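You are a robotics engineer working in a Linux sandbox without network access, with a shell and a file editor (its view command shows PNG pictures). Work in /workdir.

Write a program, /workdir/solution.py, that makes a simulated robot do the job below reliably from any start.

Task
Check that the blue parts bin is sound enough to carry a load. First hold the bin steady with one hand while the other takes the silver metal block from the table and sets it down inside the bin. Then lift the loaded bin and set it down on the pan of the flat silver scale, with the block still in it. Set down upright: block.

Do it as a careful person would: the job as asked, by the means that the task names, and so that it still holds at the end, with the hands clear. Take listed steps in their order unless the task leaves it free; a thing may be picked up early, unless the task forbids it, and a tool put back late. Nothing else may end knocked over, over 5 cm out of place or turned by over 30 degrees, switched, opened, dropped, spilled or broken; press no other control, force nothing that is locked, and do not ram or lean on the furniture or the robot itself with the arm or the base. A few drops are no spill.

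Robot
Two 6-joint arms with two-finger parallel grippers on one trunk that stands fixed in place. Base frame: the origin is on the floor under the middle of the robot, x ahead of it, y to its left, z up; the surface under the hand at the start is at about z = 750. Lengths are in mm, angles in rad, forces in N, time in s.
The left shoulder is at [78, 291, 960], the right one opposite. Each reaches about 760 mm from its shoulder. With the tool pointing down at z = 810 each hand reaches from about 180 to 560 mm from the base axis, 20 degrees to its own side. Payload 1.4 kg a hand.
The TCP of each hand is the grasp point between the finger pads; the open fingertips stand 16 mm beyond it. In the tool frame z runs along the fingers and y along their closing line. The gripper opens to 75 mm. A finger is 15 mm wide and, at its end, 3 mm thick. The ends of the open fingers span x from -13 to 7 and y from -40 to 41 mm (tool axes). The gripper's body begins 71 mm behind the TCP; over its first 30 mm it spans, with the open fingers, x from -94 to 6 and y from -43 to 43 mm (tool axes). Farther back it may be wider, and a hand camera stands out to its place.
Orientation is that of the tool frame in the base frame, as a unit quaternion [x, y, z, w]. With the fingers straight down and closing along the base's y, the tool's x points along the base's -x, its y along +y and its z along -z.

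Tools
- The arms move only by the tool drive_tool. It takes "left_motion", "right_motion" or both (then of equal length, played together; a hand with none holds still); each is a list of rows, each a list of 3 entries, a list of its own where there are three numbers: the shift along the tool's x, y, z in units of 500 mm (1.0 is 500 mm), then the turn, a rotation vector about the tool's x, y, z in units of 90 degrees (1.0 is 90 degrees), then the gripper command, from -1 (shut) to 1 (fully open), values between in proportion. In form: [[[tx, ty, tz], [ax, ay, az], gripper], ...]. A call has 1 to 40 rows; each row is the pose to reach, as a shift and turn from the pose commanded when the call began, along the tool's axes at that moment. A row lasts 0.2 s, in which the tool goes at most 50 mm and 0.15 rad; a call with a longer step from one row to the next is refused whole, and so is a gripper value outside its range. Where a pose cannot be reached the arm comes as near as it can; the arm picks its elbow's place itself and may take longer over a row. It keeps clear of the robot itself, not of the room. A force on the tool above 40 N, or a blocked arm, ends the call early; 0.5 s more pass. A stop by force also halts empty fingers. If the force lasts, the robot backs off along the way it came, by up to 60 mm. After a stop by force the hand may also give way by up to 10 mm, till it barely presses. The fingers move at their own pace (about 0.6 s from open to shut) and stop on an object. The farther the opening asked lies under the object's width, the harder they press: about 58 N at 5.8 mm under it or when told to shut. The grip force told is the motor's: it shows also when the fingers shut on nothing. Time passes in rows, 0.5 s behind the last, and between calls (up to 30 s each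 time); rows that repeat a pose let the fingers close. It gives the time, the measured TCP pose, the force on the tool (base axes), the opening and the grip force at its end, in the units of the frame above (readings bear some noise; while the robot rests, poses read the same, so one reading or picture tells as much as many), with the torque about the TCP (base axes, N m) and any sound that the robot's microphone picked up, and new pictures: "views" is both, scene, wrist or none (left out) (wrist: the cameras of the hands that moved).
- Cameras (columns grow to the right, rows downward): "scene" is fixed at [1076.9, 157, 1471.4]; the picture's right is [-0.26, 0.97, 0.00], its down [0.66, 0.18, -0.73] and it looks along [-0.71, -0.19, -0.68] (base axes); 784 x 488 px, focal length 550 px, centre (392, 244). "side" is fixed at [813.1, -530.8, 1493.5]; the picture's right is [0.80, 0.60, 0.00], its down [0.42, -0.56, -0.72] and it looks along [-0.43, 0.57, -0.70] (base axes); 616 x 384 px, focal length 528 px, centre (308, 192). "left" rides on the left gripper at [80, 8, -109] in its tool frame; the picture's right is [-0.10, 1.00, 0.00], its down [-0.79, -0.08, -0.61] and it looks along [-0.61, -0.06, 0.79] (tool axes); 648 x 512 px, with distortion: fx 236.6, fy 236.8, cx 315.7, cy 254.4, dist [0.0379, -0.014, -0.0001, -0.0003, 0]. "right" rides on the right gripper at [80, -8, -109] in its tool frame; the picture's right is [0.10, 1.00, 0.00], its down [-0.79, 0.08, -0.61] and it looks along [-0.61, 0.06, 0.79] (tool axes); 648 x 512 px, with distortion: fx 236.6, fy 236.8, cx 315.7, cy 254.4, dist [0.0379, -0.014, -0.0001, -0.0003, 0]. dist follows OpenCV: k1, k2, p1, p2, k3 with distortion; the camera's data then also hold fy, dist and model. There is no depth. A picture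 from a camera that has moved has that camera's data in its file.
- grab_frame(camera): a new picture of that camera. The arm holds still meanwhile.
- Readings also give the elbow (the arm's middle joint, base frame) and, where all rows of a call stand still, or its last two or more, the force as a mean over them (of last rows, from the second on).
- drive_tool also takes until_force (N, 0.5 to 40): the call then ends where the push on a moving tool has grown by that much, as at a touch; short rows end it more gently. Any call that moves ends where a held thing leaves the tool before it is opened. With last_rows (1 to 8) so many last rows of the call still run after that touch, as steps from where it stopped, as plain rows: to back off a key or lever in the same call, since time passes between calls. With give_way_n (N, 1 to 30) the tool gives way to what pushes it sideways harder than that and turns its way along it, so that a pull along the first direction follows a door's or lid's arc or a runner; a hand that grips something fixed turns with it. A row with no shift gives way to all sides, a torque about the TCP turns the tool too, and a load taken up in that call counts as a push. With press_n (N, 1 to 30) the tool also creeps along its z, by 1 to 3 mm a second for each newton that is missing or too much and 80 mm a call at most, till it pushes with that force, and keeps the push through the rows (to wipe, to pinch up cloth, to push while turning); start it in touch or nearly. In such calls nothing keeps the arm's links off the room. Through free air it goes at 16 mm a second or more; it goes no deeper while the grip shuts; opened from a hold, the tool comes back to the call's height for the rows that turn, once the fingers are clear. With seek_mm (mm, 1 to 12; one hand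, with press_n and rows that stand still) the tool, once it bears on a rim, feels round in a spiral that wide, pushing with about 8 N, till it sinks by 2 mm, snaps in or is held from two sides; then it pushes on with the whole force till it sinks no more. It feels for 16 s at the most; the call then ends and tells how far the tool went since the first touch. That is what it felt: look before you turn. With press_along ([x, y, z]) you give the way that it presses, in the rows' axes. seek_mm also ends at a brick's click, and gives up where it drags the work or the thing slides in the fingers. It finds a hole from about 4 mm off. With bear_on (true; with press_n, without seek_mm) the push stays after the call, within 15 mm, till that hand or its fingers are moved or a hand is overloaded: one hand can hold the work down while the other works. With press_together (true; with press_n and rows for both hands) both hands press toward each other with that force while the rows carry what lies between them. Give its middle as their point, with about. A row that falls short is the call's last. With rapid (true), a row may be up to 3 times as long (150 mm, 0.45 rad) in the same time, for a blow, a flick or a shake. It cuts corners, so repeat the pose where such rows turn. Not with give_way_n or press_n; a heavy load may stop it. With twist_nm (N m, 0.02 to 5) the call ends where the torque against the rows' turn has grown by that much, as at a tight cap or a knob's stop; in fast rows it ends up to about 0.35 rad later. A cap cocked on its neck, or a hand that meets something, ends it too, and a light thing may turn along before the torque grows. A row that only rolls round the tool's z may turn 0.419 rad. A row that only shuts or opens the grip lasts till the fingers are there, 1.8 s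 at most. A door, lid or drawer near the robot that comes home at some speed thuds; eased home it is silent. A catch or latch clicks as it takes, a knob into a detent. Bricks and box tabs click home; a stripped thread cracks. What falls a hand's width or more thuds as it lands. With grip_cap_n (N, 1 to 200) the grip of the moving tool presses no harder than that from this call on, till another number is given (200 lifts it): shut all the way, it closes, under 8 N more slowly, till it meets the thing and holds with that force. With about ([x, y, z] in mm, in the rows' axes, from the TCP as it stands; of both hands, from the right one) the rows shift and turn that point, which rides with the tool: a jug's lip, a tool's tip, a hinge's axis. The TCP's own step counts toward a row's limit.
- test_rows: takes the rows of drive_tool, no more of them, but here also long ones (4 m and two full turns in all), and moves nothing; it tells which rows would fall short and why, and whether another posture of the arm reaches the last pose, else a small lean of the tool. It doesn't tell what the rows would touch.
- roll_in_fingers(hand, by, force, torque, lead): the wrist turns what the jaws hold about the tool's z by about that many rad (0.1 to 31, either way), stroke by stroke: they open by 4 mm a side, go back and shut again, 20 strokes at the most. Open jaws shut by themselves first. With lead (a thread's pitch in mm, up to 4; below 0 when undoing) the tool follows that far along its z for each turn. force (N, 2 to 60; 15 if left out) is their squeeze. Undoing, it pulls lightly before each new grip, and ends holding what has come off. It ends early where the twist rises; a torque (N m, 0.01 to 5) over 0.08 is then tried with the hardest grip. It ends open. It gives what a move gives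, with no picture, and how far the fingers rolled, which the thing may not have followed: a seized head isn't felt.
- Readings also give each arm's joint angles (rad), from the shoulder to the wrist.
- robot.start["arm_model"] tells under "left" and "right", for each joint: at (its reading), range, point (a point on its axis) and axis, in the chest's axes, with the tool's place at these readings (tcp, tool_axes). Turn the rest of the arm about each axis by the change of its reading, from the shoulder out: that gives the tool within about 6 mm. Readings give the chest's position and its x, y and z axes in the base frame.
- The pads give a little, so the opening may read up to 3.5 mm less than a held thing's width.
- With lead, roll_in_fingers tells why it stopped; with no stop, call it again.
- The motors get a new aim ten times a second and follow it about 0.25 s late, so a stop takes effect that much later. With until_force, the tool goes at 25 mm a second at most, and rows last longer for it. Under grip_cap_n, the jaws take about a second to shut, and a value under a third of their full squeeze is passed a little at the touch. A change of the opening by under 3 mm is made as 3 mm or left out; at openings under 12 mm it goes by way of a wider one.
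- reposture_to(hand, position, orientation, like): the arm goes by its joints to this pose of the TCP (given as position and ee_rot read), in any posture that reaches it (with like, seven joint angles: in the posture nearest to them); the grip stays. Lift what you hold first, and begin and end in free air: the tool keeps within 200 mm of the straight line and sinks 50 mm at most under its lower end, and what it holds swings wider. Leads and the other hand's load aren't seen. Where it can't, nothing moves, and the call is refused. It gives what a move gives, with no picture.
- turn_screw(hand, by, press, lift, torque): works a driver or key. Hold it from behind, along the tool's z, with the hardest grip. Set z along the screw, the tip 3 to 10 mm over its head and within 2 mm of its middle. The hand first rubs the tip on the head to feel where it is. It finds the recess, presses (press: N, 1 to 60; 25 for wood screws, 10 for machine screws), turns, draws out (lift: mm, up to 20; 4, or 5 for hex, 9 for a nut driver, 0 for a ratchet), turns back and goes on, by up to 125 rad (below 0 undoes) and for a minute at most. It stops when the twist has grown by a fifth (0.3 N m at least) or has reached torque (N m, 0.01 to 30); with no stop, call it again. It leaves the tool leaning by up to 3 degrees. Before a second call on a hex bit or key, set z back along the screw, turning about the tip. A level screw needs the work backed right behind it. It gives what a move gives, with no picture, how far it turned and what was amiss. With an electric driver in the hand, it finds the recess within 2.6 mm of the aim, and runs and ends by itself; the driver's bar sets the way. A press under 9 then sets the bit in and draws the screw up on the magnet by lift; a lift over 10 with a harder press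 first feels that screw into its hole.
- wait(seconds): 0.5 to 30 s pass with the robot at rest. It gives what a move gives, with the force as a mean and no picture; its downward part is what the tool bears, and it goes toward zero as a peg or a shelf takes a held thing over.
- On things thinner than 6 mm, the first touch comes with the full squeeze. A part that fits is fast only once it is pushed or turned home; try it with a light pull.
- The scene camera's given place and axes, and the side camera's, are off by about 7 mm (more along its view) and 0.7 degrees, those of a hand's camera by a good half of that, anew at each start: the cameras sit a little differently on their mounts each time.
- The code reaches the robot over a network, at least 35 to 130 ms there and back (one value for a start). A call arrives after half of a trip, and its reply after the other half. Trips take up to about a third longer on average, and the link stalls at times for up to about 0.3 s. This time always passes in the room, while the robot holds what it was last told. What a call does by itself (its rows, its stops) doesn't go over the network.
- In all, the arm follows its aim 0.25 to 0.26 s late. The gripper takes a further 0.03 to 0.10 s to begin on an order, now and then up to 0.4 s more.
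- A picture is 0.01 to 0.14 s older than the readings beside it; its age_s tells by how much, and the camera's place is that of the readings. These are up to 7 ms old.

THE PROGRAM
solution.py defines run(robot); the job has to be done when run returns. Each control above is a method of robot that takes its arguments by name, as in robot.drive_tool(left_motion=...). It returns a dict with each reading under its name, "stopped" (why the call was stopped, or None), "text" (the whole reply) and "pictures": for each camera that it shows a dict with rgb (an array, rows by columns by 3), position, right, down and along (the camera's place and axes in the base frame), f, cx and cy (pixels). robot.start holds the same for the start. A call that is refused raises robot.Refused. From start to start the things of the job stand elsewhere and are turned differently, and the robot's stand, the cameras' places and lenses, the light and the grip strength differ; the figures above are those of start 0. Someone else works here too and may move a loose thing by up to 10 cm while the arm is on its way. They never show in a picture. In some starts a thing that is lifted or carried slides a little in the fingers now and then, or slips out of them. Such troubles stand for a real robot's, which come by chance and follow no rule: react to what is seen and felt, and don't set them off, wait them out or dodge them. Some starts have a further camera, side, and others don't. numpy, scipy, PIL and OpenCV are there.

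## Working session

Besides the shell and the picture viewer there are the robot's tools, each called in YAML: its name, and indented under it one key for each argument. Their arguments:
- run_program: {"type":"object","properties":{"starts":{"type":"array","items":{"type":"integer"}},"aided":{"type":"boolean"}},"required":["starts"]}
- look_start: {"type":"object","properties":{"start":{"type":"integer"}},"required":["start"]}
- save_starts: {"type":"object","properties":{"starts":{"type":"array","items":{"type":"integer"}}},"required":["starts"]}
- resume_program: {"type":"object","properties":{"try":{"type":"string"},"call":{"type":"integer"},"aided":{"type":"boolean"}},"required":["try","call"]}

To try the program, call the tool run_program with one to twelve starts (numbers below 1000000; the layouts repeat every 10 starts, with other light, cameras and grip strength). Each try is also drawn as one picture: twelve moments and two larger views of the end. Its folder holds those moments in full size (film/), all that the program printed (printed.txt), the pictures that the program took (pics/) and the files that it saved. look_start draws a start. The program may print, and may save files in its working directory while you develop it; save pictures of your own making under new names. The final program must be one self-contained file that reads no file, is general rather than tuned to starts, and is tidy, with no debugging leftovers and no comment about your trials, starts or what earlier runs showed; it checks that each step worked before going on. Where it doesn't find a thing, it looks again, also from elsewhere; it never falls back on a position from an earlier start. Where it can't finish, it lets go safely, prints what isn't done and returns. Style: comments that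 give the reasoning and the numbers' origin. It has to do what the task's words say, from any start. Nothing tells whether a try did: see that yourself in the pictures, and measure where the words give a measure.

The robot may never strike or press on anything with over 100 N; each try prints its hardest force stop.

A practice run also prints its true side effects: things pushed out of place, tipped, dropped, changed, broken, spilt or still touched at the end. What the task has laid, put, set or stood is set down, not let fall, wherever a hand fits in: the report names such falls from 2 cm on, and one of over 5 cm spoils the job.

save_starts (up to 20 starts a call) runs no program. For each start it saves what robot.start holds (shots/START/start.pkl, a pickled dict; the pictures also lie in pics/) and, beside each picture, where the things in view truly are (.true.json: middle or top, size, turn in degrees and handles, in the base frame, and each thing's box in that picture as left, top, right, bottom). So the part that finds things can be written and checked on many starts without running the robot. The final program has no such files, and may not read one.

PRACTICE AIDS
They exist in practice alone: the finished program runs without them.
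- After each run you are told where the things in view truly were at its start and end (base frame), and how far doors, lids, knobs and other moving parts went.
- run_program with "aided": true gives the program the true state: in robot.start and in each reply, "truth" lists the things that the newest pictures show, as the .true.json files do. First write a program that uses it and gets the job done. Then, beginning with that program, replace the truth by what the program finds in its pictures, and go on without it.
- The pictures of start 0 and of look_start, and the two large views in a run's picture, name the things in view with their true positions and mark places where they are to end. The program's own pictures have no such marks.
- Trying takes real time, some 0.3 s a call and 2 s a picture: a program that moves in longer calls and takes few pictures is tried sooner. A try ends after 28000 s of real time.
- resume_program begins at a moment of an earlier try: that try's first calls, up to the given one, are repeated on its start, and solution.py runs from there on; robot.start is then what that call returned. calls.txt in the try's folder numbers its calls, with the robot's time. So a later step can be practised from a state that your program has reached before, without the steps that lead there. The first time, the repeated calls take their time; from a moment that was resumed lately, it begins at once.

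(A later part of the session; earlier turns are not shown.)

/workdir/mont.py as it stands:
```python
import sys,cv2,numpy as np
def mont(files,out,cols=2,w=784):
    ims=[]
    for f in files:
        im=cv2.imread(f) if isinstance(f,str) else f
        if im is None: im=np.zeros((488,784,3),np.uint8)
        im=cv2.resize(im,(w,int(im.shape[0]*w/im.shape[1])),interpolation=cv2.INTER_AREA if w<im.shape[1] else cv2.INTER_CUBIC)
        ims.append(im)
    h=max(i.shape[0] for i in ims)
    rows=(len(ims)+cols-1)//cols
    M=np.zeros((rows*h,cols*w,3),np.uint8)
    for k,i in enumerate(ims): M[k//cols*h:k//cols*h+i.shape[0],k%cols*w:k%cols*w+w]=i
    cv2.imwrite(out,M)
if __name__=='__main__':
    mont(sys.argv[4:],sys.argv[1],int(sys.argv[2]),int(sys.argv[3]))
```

View /workdir/v/a.png

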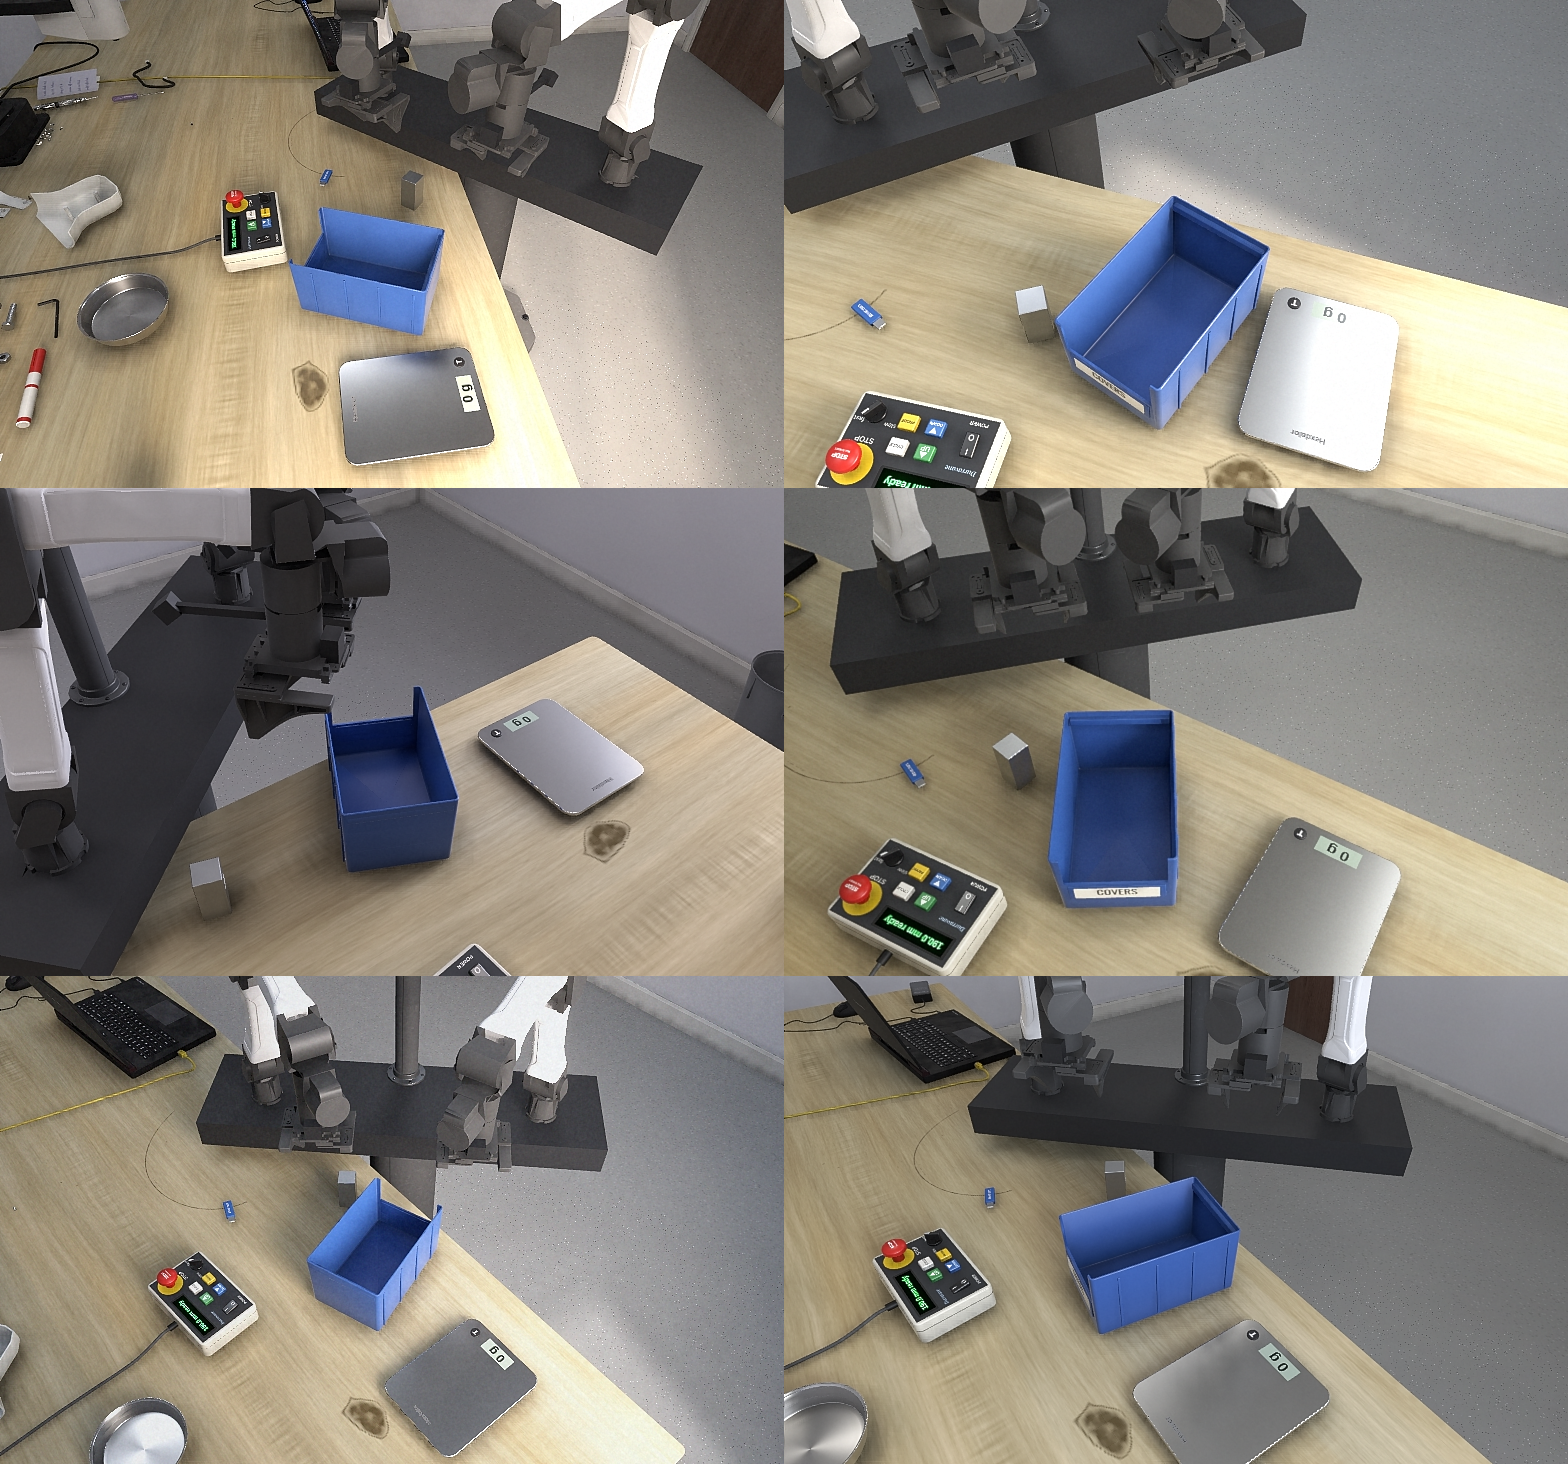

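View /workdir/v/b.png

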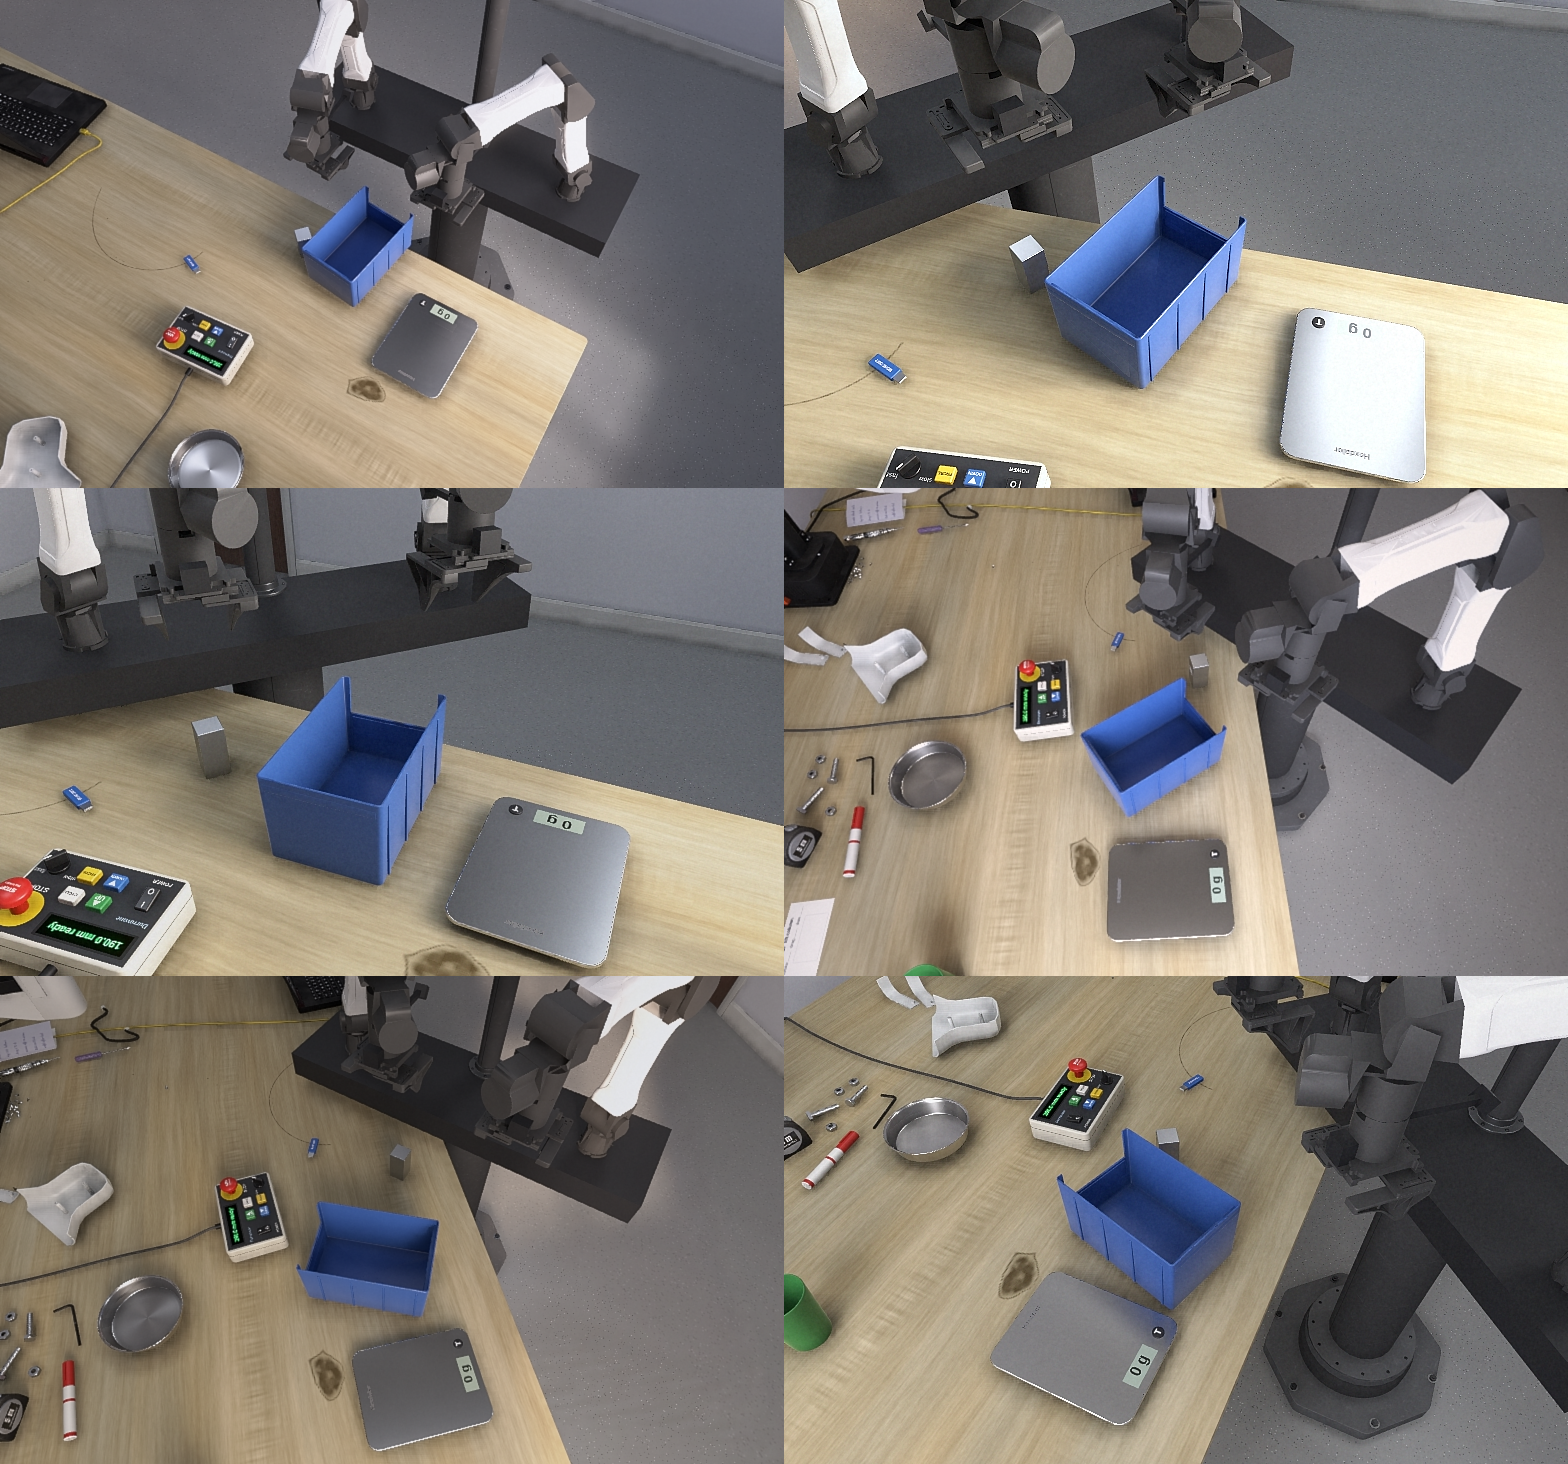

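```bash
cd /workdir; python3 mont.py v/a.png 3 600 shots/{1,2,3,4,5,6,7,8,9}/pics/000_right.png;python3 mont.py v/b.png 3 600 shots/{1,2,3,4,5,6,7,8,9,10,11,12}/pics/000_side.png; python3 - <<'E'
import pickle
for s in range(20):
    st=pickle.load(open(f'/workdir/shots/{s}/start.pkl','rb'))
    print(s,[(c,p['rgb'].shape[:2],p['f'],p.get('dist') is not None, p['position'].round().tolist() if c in('scene','side') else '') for c,p in st['pictures'].items()], st['left_ee_rot'],st['right_ee_rot'])
E
```

```text
0 [('scene', (488, 784), 549.8, False, [1077.0, 157.0, 1471.0]), ('right', (512, 648), 236.6, True, ''), ('left', (512, 648), 236.6, True, ''), ('side', (384, 616), 527.5, False, [813.0, -531.0, 1494.0])] [0.0, 1.0, -0.002, -0.002] [-0.002, 1.0, 0.004, 0.0]
1 [('scene', (488, 784), 507.0, False, [979.0, 427.0, 1488.0]), ('right', (512, 648), 236.6, True, ''), ('left', (512, 648), 236.6, True, ''), ('side', (384, 616), 527.5, False, [1001.0, -321.0, 1488.0])] [0.0, 1.0, -0.003, -0.003] [-0.002, 1.0, 0.003, -0.003]
2 [('scene', (488, 784), 670.4, False, [951.0, -208.0, 1532.0]), ('right', (512, 648), 236.6, True, ''), ('left', (512, 648), 236.6, True, ''), ('side', (384, 616), 451.7, False, [680.0, 422.0, 1572.0])] [0.001, 1.0, -0.004, 0.001] [-0.001, 1.0, 0.004, -0.001]
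3 [('scene', (488, 784), 670.4, False, [540.0, -705.0, 1500.0]), ('right', (512, 648), 236.6, True, ''), ('left', (512, 648), 236.6, True, ''), ('side', (384, 616), 390.7, False, [982.0, 90.0, 1531.0])] [0.003, 1.0, 0.0, 0.004] [0.0, 1.0, 0.005, 0.001]
4 [('scene', (488, 784), 662.0, False, [998.0, -108.0, 1544.0]), ('right', (512, 648), 236.6, True, ''), ('left', (512, 648), 236.6, True, ''), ('side', (384, 616), 527.5, False, [322.0, -798.0, 1803.0])] [0.001, 1.0, 0.001, 0.003] [-0.002, 1.0, -0.005, -0.004]
5 [('scene', (488, 784), 670.4, False, [1193.0, 91.0, 1830.0]), ('right', (512, 648), 236.6, True, ''), ('left', (512, 648), 236.6, True, ''), ('side', (384, 616), 527.5, False, [658.0, -482.0, 1568.0])] [0.002, 1.0, -0.005, 0.003] [-0.002, 1.0, 0.0, -0.004]
6 [('scene', (488, 784), 559.5, False, [1081.0, 145.0, 1425.0]), ('right', (512, 648), 236.6, True, ''), ('left', (512, 648), 236.6, True, ''), ('side', (384, 616), 527.5, False, [584.0, -943.0, 1629.0])] [0.0, 1.0, 0.0, 0.0] [-0.002, 1.0, 0.004, -0.001]
7 [('scene', (488, 784), 670.4, False, [1171.0, 448.0, 2149.0]), ('right', (512, 648), 236.6, True, ''), ('left', (512, 648), 236.6, True, ''), ('side', (384, 616), 465.2, False, [933.0, 81.0, 1468.0])] [0.0, 1.0, -0.003, 0.0] [0.0, 1.0, -0.002, 0.005]
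8 [('scene', (488, 784), 670.4, False, [951.0, -283.0, 1540.0]), ('right', (512, 648), 236.6, True, ''), ('left', (512, 648), 236.6, True, ''), ('side', (384, 616), 527.5, False, [368.0, -743.0, 1340.0])] [0.002, 1.0, -0.003, -0.002] [-0.001, 1.0, 0.004, -0.001]
9 [('scene', (488, 784), 670.4, False, [1109.0, -207.0, 1338.0]), ('right', (512, 648), 236.6, True, ''), ('left', (512, 648), 236.6, True, ''), ('side', (384, 616), 527.5, False, [465.0, -585.0, 1522.0])] [0.0, 1.0, -0.002, -0.006] [-0.002, 1.0, 0.005, 0.0]
10 [('scene', (488, 784), 479.8, False, [807.0, 312.0, 1636.0]), ('right', (512, 648), 236.6, True, ''), ('left', (512, 648), 236.6, True, ''), ('side', (384, 616), 527.5, False, [819.0, -479.0, 1534.0])] [0.002, 1.0, -0.002, -0.002] [-0.002, 1.0, 0.003, 0.0]
11 [('scene', (488, 784), 470.2, False, [881.0, 288.0, 1632.0]), ('right', (512, 648), 236.6, True, ''), ('left', (512, 648), 236.6, True, ''), ('side', (384, 616), 527.5, False, [958.0, -390.0, 1471.0])] [0.001, 1.0, 0.003, 0.0] [-0.003, 1.0, 0.005, 0.01]
12 [('scene', (488, 784), 582.6, False, [714.0, 503.0, 1504.0]), ('right', (512, 648), 236.6, True, ''), ('left', (512, 648), 236.6, True, ''), ('side', (384, 616), 527.5, False, [1016.0, -588.0, 1734.0])] [0.001, 1.0, 0.001, 0.003] [0.0, 1.0, 0.003, -0.001]
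13 [('scene', (488, 784), 670.4, False, [292.0, 671.0, 1379.0]), ('right', (512, 648), 236.6, True, ''), ('left', (512, 648), 236.6, True, ''), ('side', (384, 616), 442.9, False, [1072.0, 8.0, 1443.0])] [0.002, 1.0, -0.004, -0.001] [0.0, 1.0, -0.002, 0.004]
14 [('scene', (488, 784), 669.9, False, [1152.0, 111.0, 1347.0]), ('right', (512, 648), 236.6, True, ''), ('left', (512, 648), 236.6, True, ''), ('side', (384, 616), 527.5, False, [836.0, -617.0, 1347.0])] [0.002, 1.0, -0.003, -0.001] [-0.003, 1.0, 0.0, -0.005]
15 [('scene', (488, 784), 670.4, False, [670.0, -556.0, 1497.0]), ('right', (512, 648), 236.6, True, ''), ('left', (512, 648), 236.6, True, ''), ('side', (384, 616), 426.5, False, [824.0, 494.0, 1497.0])] [0.002, 1.0, -0.003, 0.004] [-0.001, 1.0, -0.001, -0.006]
16 [('scene', (488, 784), 670.4, False, [522.0, -656.0, 1438.0]), ('right', (512, 648), 236.6, True, ''), ('left', (512, 648), 236.6, True, ''), ('side', (384, 616), 527.5, False, [1025.0, -120.0, 1493.0])] [0.0, 1.0, -0.003, -0.002] [-0.002, 1.0, 0.004, -0.002]
17 [('scene', (488, 784), 607.6, False, [904.0, 4.0, 1498.0]), ('right', (512, 648), 236.6, True, ''), ('left', (512, 648), 236.6, True, ''), ('side', (384, 616), 527.5, False, [1023.0, -613.0, 1598.0])] [0.002, 1.0, 0.001, 0.004] [0.001, 1.0, 0.005, 0.002]
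18 [('scene', (488, 784), 670.2, False, [1117.0, -111.0, 1422.0]), ('right', (512, 648), 236.6, True, ''), ('left', (512, 648), 236.6, True, ''), ('side', (384, 616), 527.5, False, [609.0, -676.0, 1423.0])] [0.002, 1.0, -0.004, -0.002] [-0.002, 1.0, -0.002, 0.003]
19 [('scene', (488, 784), 670.4, False, [608.0, -699.0, 1364.0]), ('right', (512, 648), 236.6, True, ''), ('left', (512, 648), 236.6, True, ''), ('side', (384, 616), 527.5, False, [235.0, 685.0, 1364.0])] [0.003, 1.0, -0.001, -0.006] [-0.003, 1.0, 0.001, 0.003]
```

View /workdir/v/a.png

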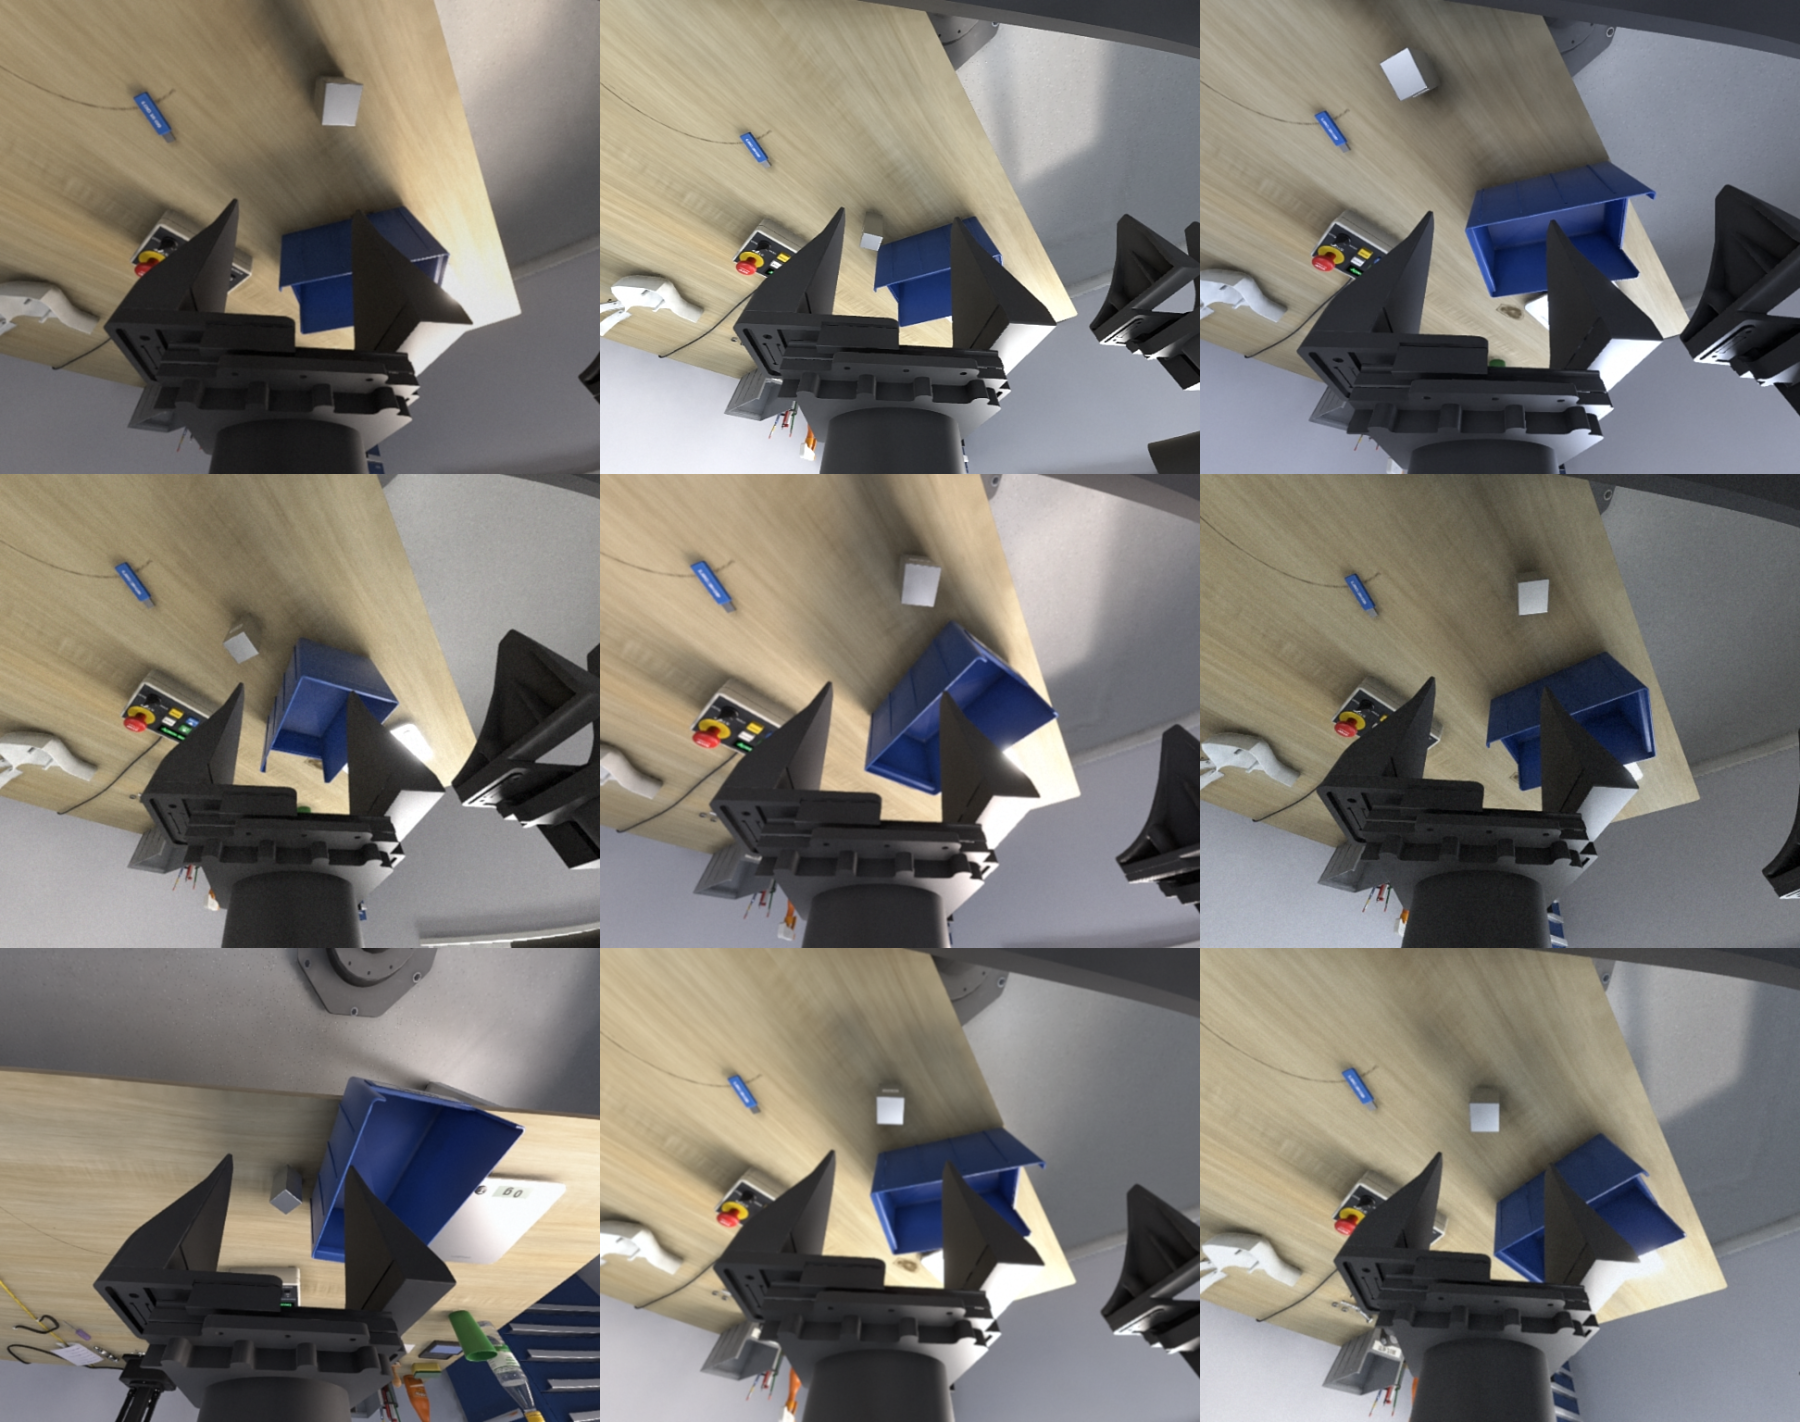

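View /workdir/v/b.png

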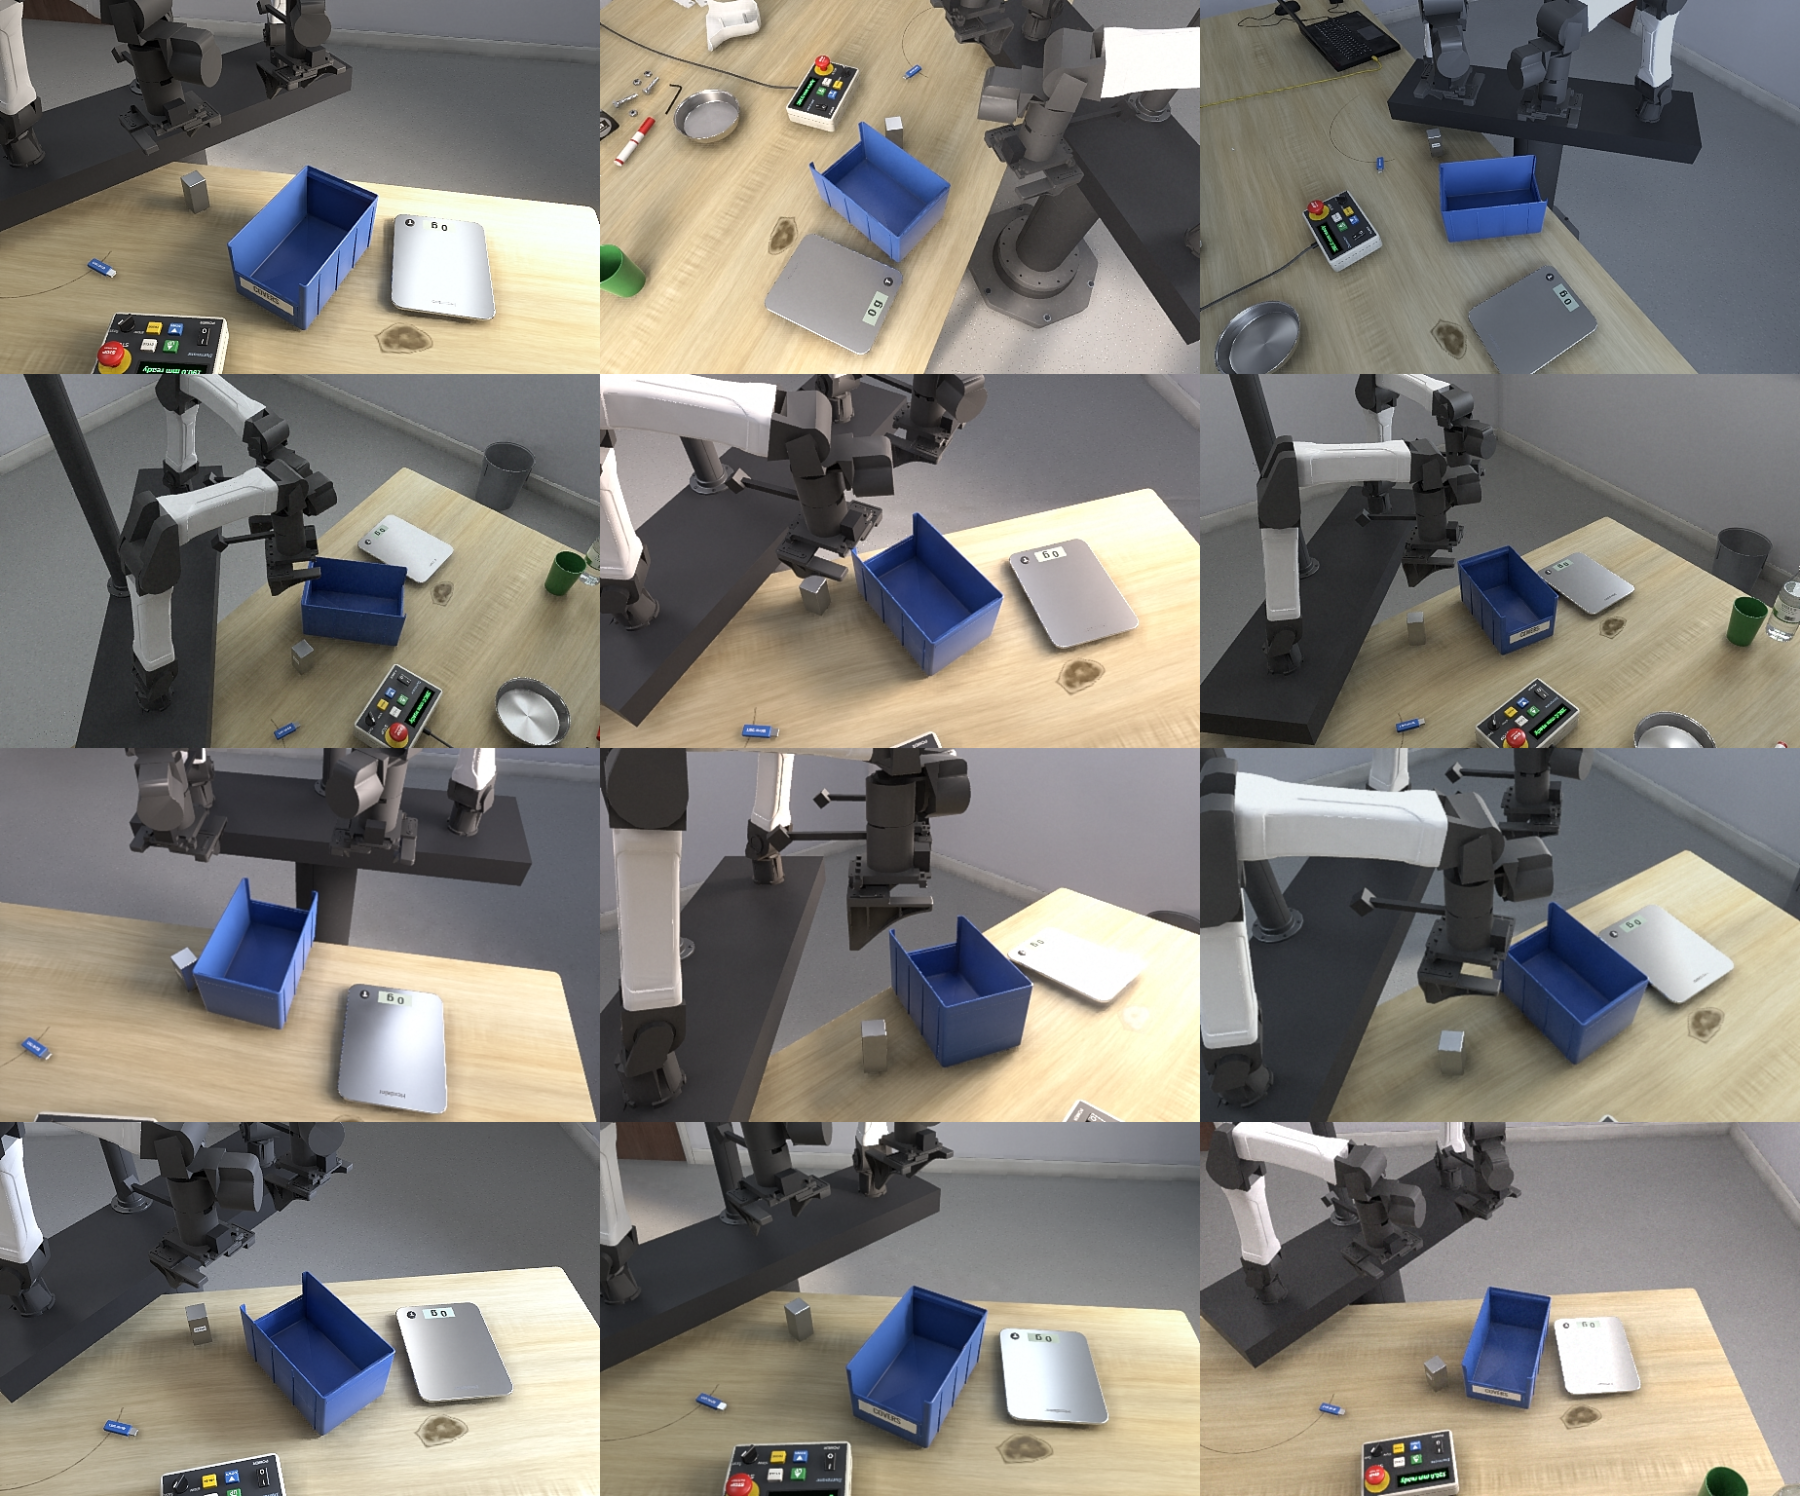

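```bash
cd /workdir; cat > geo.py <<'E'
import numpy as np, cv2, json, pickle, glob
from scipy.spatial.transform import Rotation as Rot
from scipy.optimize import least_squares
def proj(p,X,R=None,t=None):
    if R is None: R=np.array([p['right'],p['down'],p['along']]).T
    if t is None: t=np.array(p['position'])
    Y=(np.atleast_2d(X)-t)@R
    x=Y[:,:2]/Y[:,2:]
    if 'dist' in p:
        r2=(x**2).sum(1,keepdims=True); k=p['dist']
        x=x*(1+k[0]*r2+k[1]*r2*r2)
    return x*[p['f'],p.get('fy',p['f'])]+[p['cx'],p['cy']]
def Rz(a): return np.array([[np.cos(a),-np.sin(a),0],[np.sin(a),np.cos(a),0],[0,0,1]])
def corners(t):
    s=np.array(t['size'])/2
    C=np.array([[i,j,k] for i in(-1,1) for j in(-1,1) for k in(-1,1)])*s
    return C@Rz(np.radians(t['yaw'])).T+t['centre']
def truth(s):
    T={}
    for f in glob.glob(f'/workdir/shots/{s}/pics/*.true.json'):
        for t in json.load(open(f))['things']: T[t['name']]=t
    return T
def start(s): return pickle.load(open(f'/workdir/shots/{s}/start.pkl','rb'))
E
python3 - <<'E'
from geo import *
for s in range(10):
    st=start(s)
    for c in ['right','left','scene']:
        p=st['pictures'][c]
        out=[]
        for t in json.load(open(f'shots/{s}/pics/000_{c}.true.json'))['things']:
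            if t['name'] in('short test block','usb stick','emergency stop','parts scale tare button') and 'box' in t:
                b=t['box']; u=proj(p,t['centre'])[0]
                out.append((t['name'][:5],np.round([(b[0]+b[2])/2-u[0],(b[1]+b[3])/2-u[1]]).tolist()))
        print(s,c,out)
E
python3 - <<'E'
import cv2,sys
sys.path.insert(0,'/workdir')
from mont import mont
def crop(s,c,b,k=4):
    im=cv2.imread(f'/workdir/shots/{s}/pics/000_{c}.png')[b[1]:b[3],b[0]:b[2]]
    return im
mont([crop(2,'scene',(210,180,510,440)),crop(9,'scene',(170,160,470,420)),crop(4,'scene',(180,200,480,460)),crop(8,'scene',(200,150,500,410))],'/workdir/v/a.png',2,900)
E
```

```text
0 right [('short', [6.0, -3.0]), ('usb s', [-7.0, -16.0]), ('emerg', [-9.0, -10.0])]
0 left [('short', [-15.0, -8.0]), ('usb s', [-1.0, -7.0]), ('parts', [-1.0, -9.0]), ('emerg', [-3.0, -11.0])]
0 scene [('short', [-3.0, 2.0]), ('usb s', [-4.0, 5.0]), ('parts', [-0.0, 7.0]), ('emerg', [-6.0, 6.0])]
1 right [('short', [-1.0, -9.0]), ('usb s', [-16.0, -9.0]), ('emerg', [-9.0, -4.0])]
1 left [('short', [4.0, -6.0]), ('usb s', [13.0, -11.0]), ('emerg', [11.0, -14.0]), ('parts', [4.0, -1.0])]
1 scene [('short', [4.0, 3.0]), ('usb s', [5.0, 3.0]), ('emerg', [5.0, 4.0]), ('parts', [4.0, 1.0])]
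2 right [('short', [-1.0, 2.0]), ('usb s', [-1.0, 0.0]), ('emerg', [-1.0, -0.0])]
2 left [('short', [-9.0, 5.0]), ('parts', [-3.0, -2.0]), ('usb s', [-10.0, 5.0]), ('emerg', [-8.0, 7.0])]
2 scene [('short', [3.0, -3.0]), ('parts', [1.0, -1.0]), ('usb s', [4.0, -2.0]), ('emerg', [5.0, -5.0])]
3 right [('short', [5.0, 5.0]), ('usb s', [6.0, 2.0]), ('emerg', [1.0, 2.0])]
3 left [('short', [-14.0, 3.0]), ('usb s', [-7.0, 1.0]), ('parts', [-1.0, -2.0]), ('emerg', [-3.0, 0.0])]
3 scene [('short', [1.0, -5.0]), ('parts', [-3.0, -2.0])]
4 right [('short', [-9.0, -8.0]), ('usb s', [-15.0, -13.0]), ('parts', [-12.0, -17.0]), ('emerg', [-4.0, -11.0])]
4 left [('short', [6.0, 8.0]), ('usb s', [13.0, 8.0]), ('emerg', [11.0, -0.0])]
4 scene [('short', [-4.0, 3.0]), ('usb s', [-4.0, 4.0]), ('parts', [-2.0, 2.0]), ('emerg', [-5.0, 4.0])]
5 right [('short', [-7.0, -2.0]), ('usb s', [-24.0, -18.0]), ('emerg', [-24.0, -11.0])]
5 left [('short', [-7.0, 1.0]), ('usb s', [-3.0, -7.0]), ('parts', [-5.0, 14.0]), ('emerg', [-20.0, 0.0])]
5 scene [('short', [5.0, -7.0]), ('usb s', [5.0, -8.0]), ('parts', [4.0, -6.0]), ('emerg', [4.0, -9.0])]
6 right [('short', [7.0, 3.0]), ('usb s', [4.0, -8.0]), ('emerg', [-2.0, -9.0])]
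6 left [('short', [-2.0, -0.0]), ('usb s', [9.0, 1.0]), ('parts', [6.0, -6.0]), ('emerg', [14.0, -3.0])]
6 scene [('short', [-4.0, -5.0]), ('usb s', [-4.0, -4.0]), ('parts', [-6.0, -3.0]), ('emerg', [-6.0, -3.0])]
7 right [('short', [6.0, 10.0]), ('parts', [15.0, 7.0])]
7 left [('short', [-12.0, 16.0]), ('parts', [4.0, -4.0]), ('usb s', [13.0, -3.0])]
7 scene [('short', [-2.0, -5.0]), ('parts', [-1.0, -3.0]), ('usb s', [-1.0, -6.0])]
8 right [('short', [3.0, 5.0]), ('usb s', [0.0, -7.0]), ('emerg', [-9.0, -5.0])]
8 left [('short', [-9.0, -7.0]), ('usb s', [-9.0, -16.0]), ('parts', [-6.0, 0.0]), ('emerg', [-10.0, -12.0])]
8 scene [('short', [5.0, -2.0]), ('usb s', [4.0, 2.0]), ('parts', [12.0, -2.0])]
9 right [('short', [10.0, 12.0]), ('usb s', [22.0, 11.0]), ('emerg', [15.0, 2.0])]
9 left [('short', [-5.0, -21.0]), ('parts', [-3.0, -11.0]), ('emerg', [-2.0, -25.0])]
9 scene [('short', [4.0, -3.0]), ('usb s', [3.0, -3.0]), ('parts', [6.0, -1.0]), ('emerg', [4.0, -2.0])]
```

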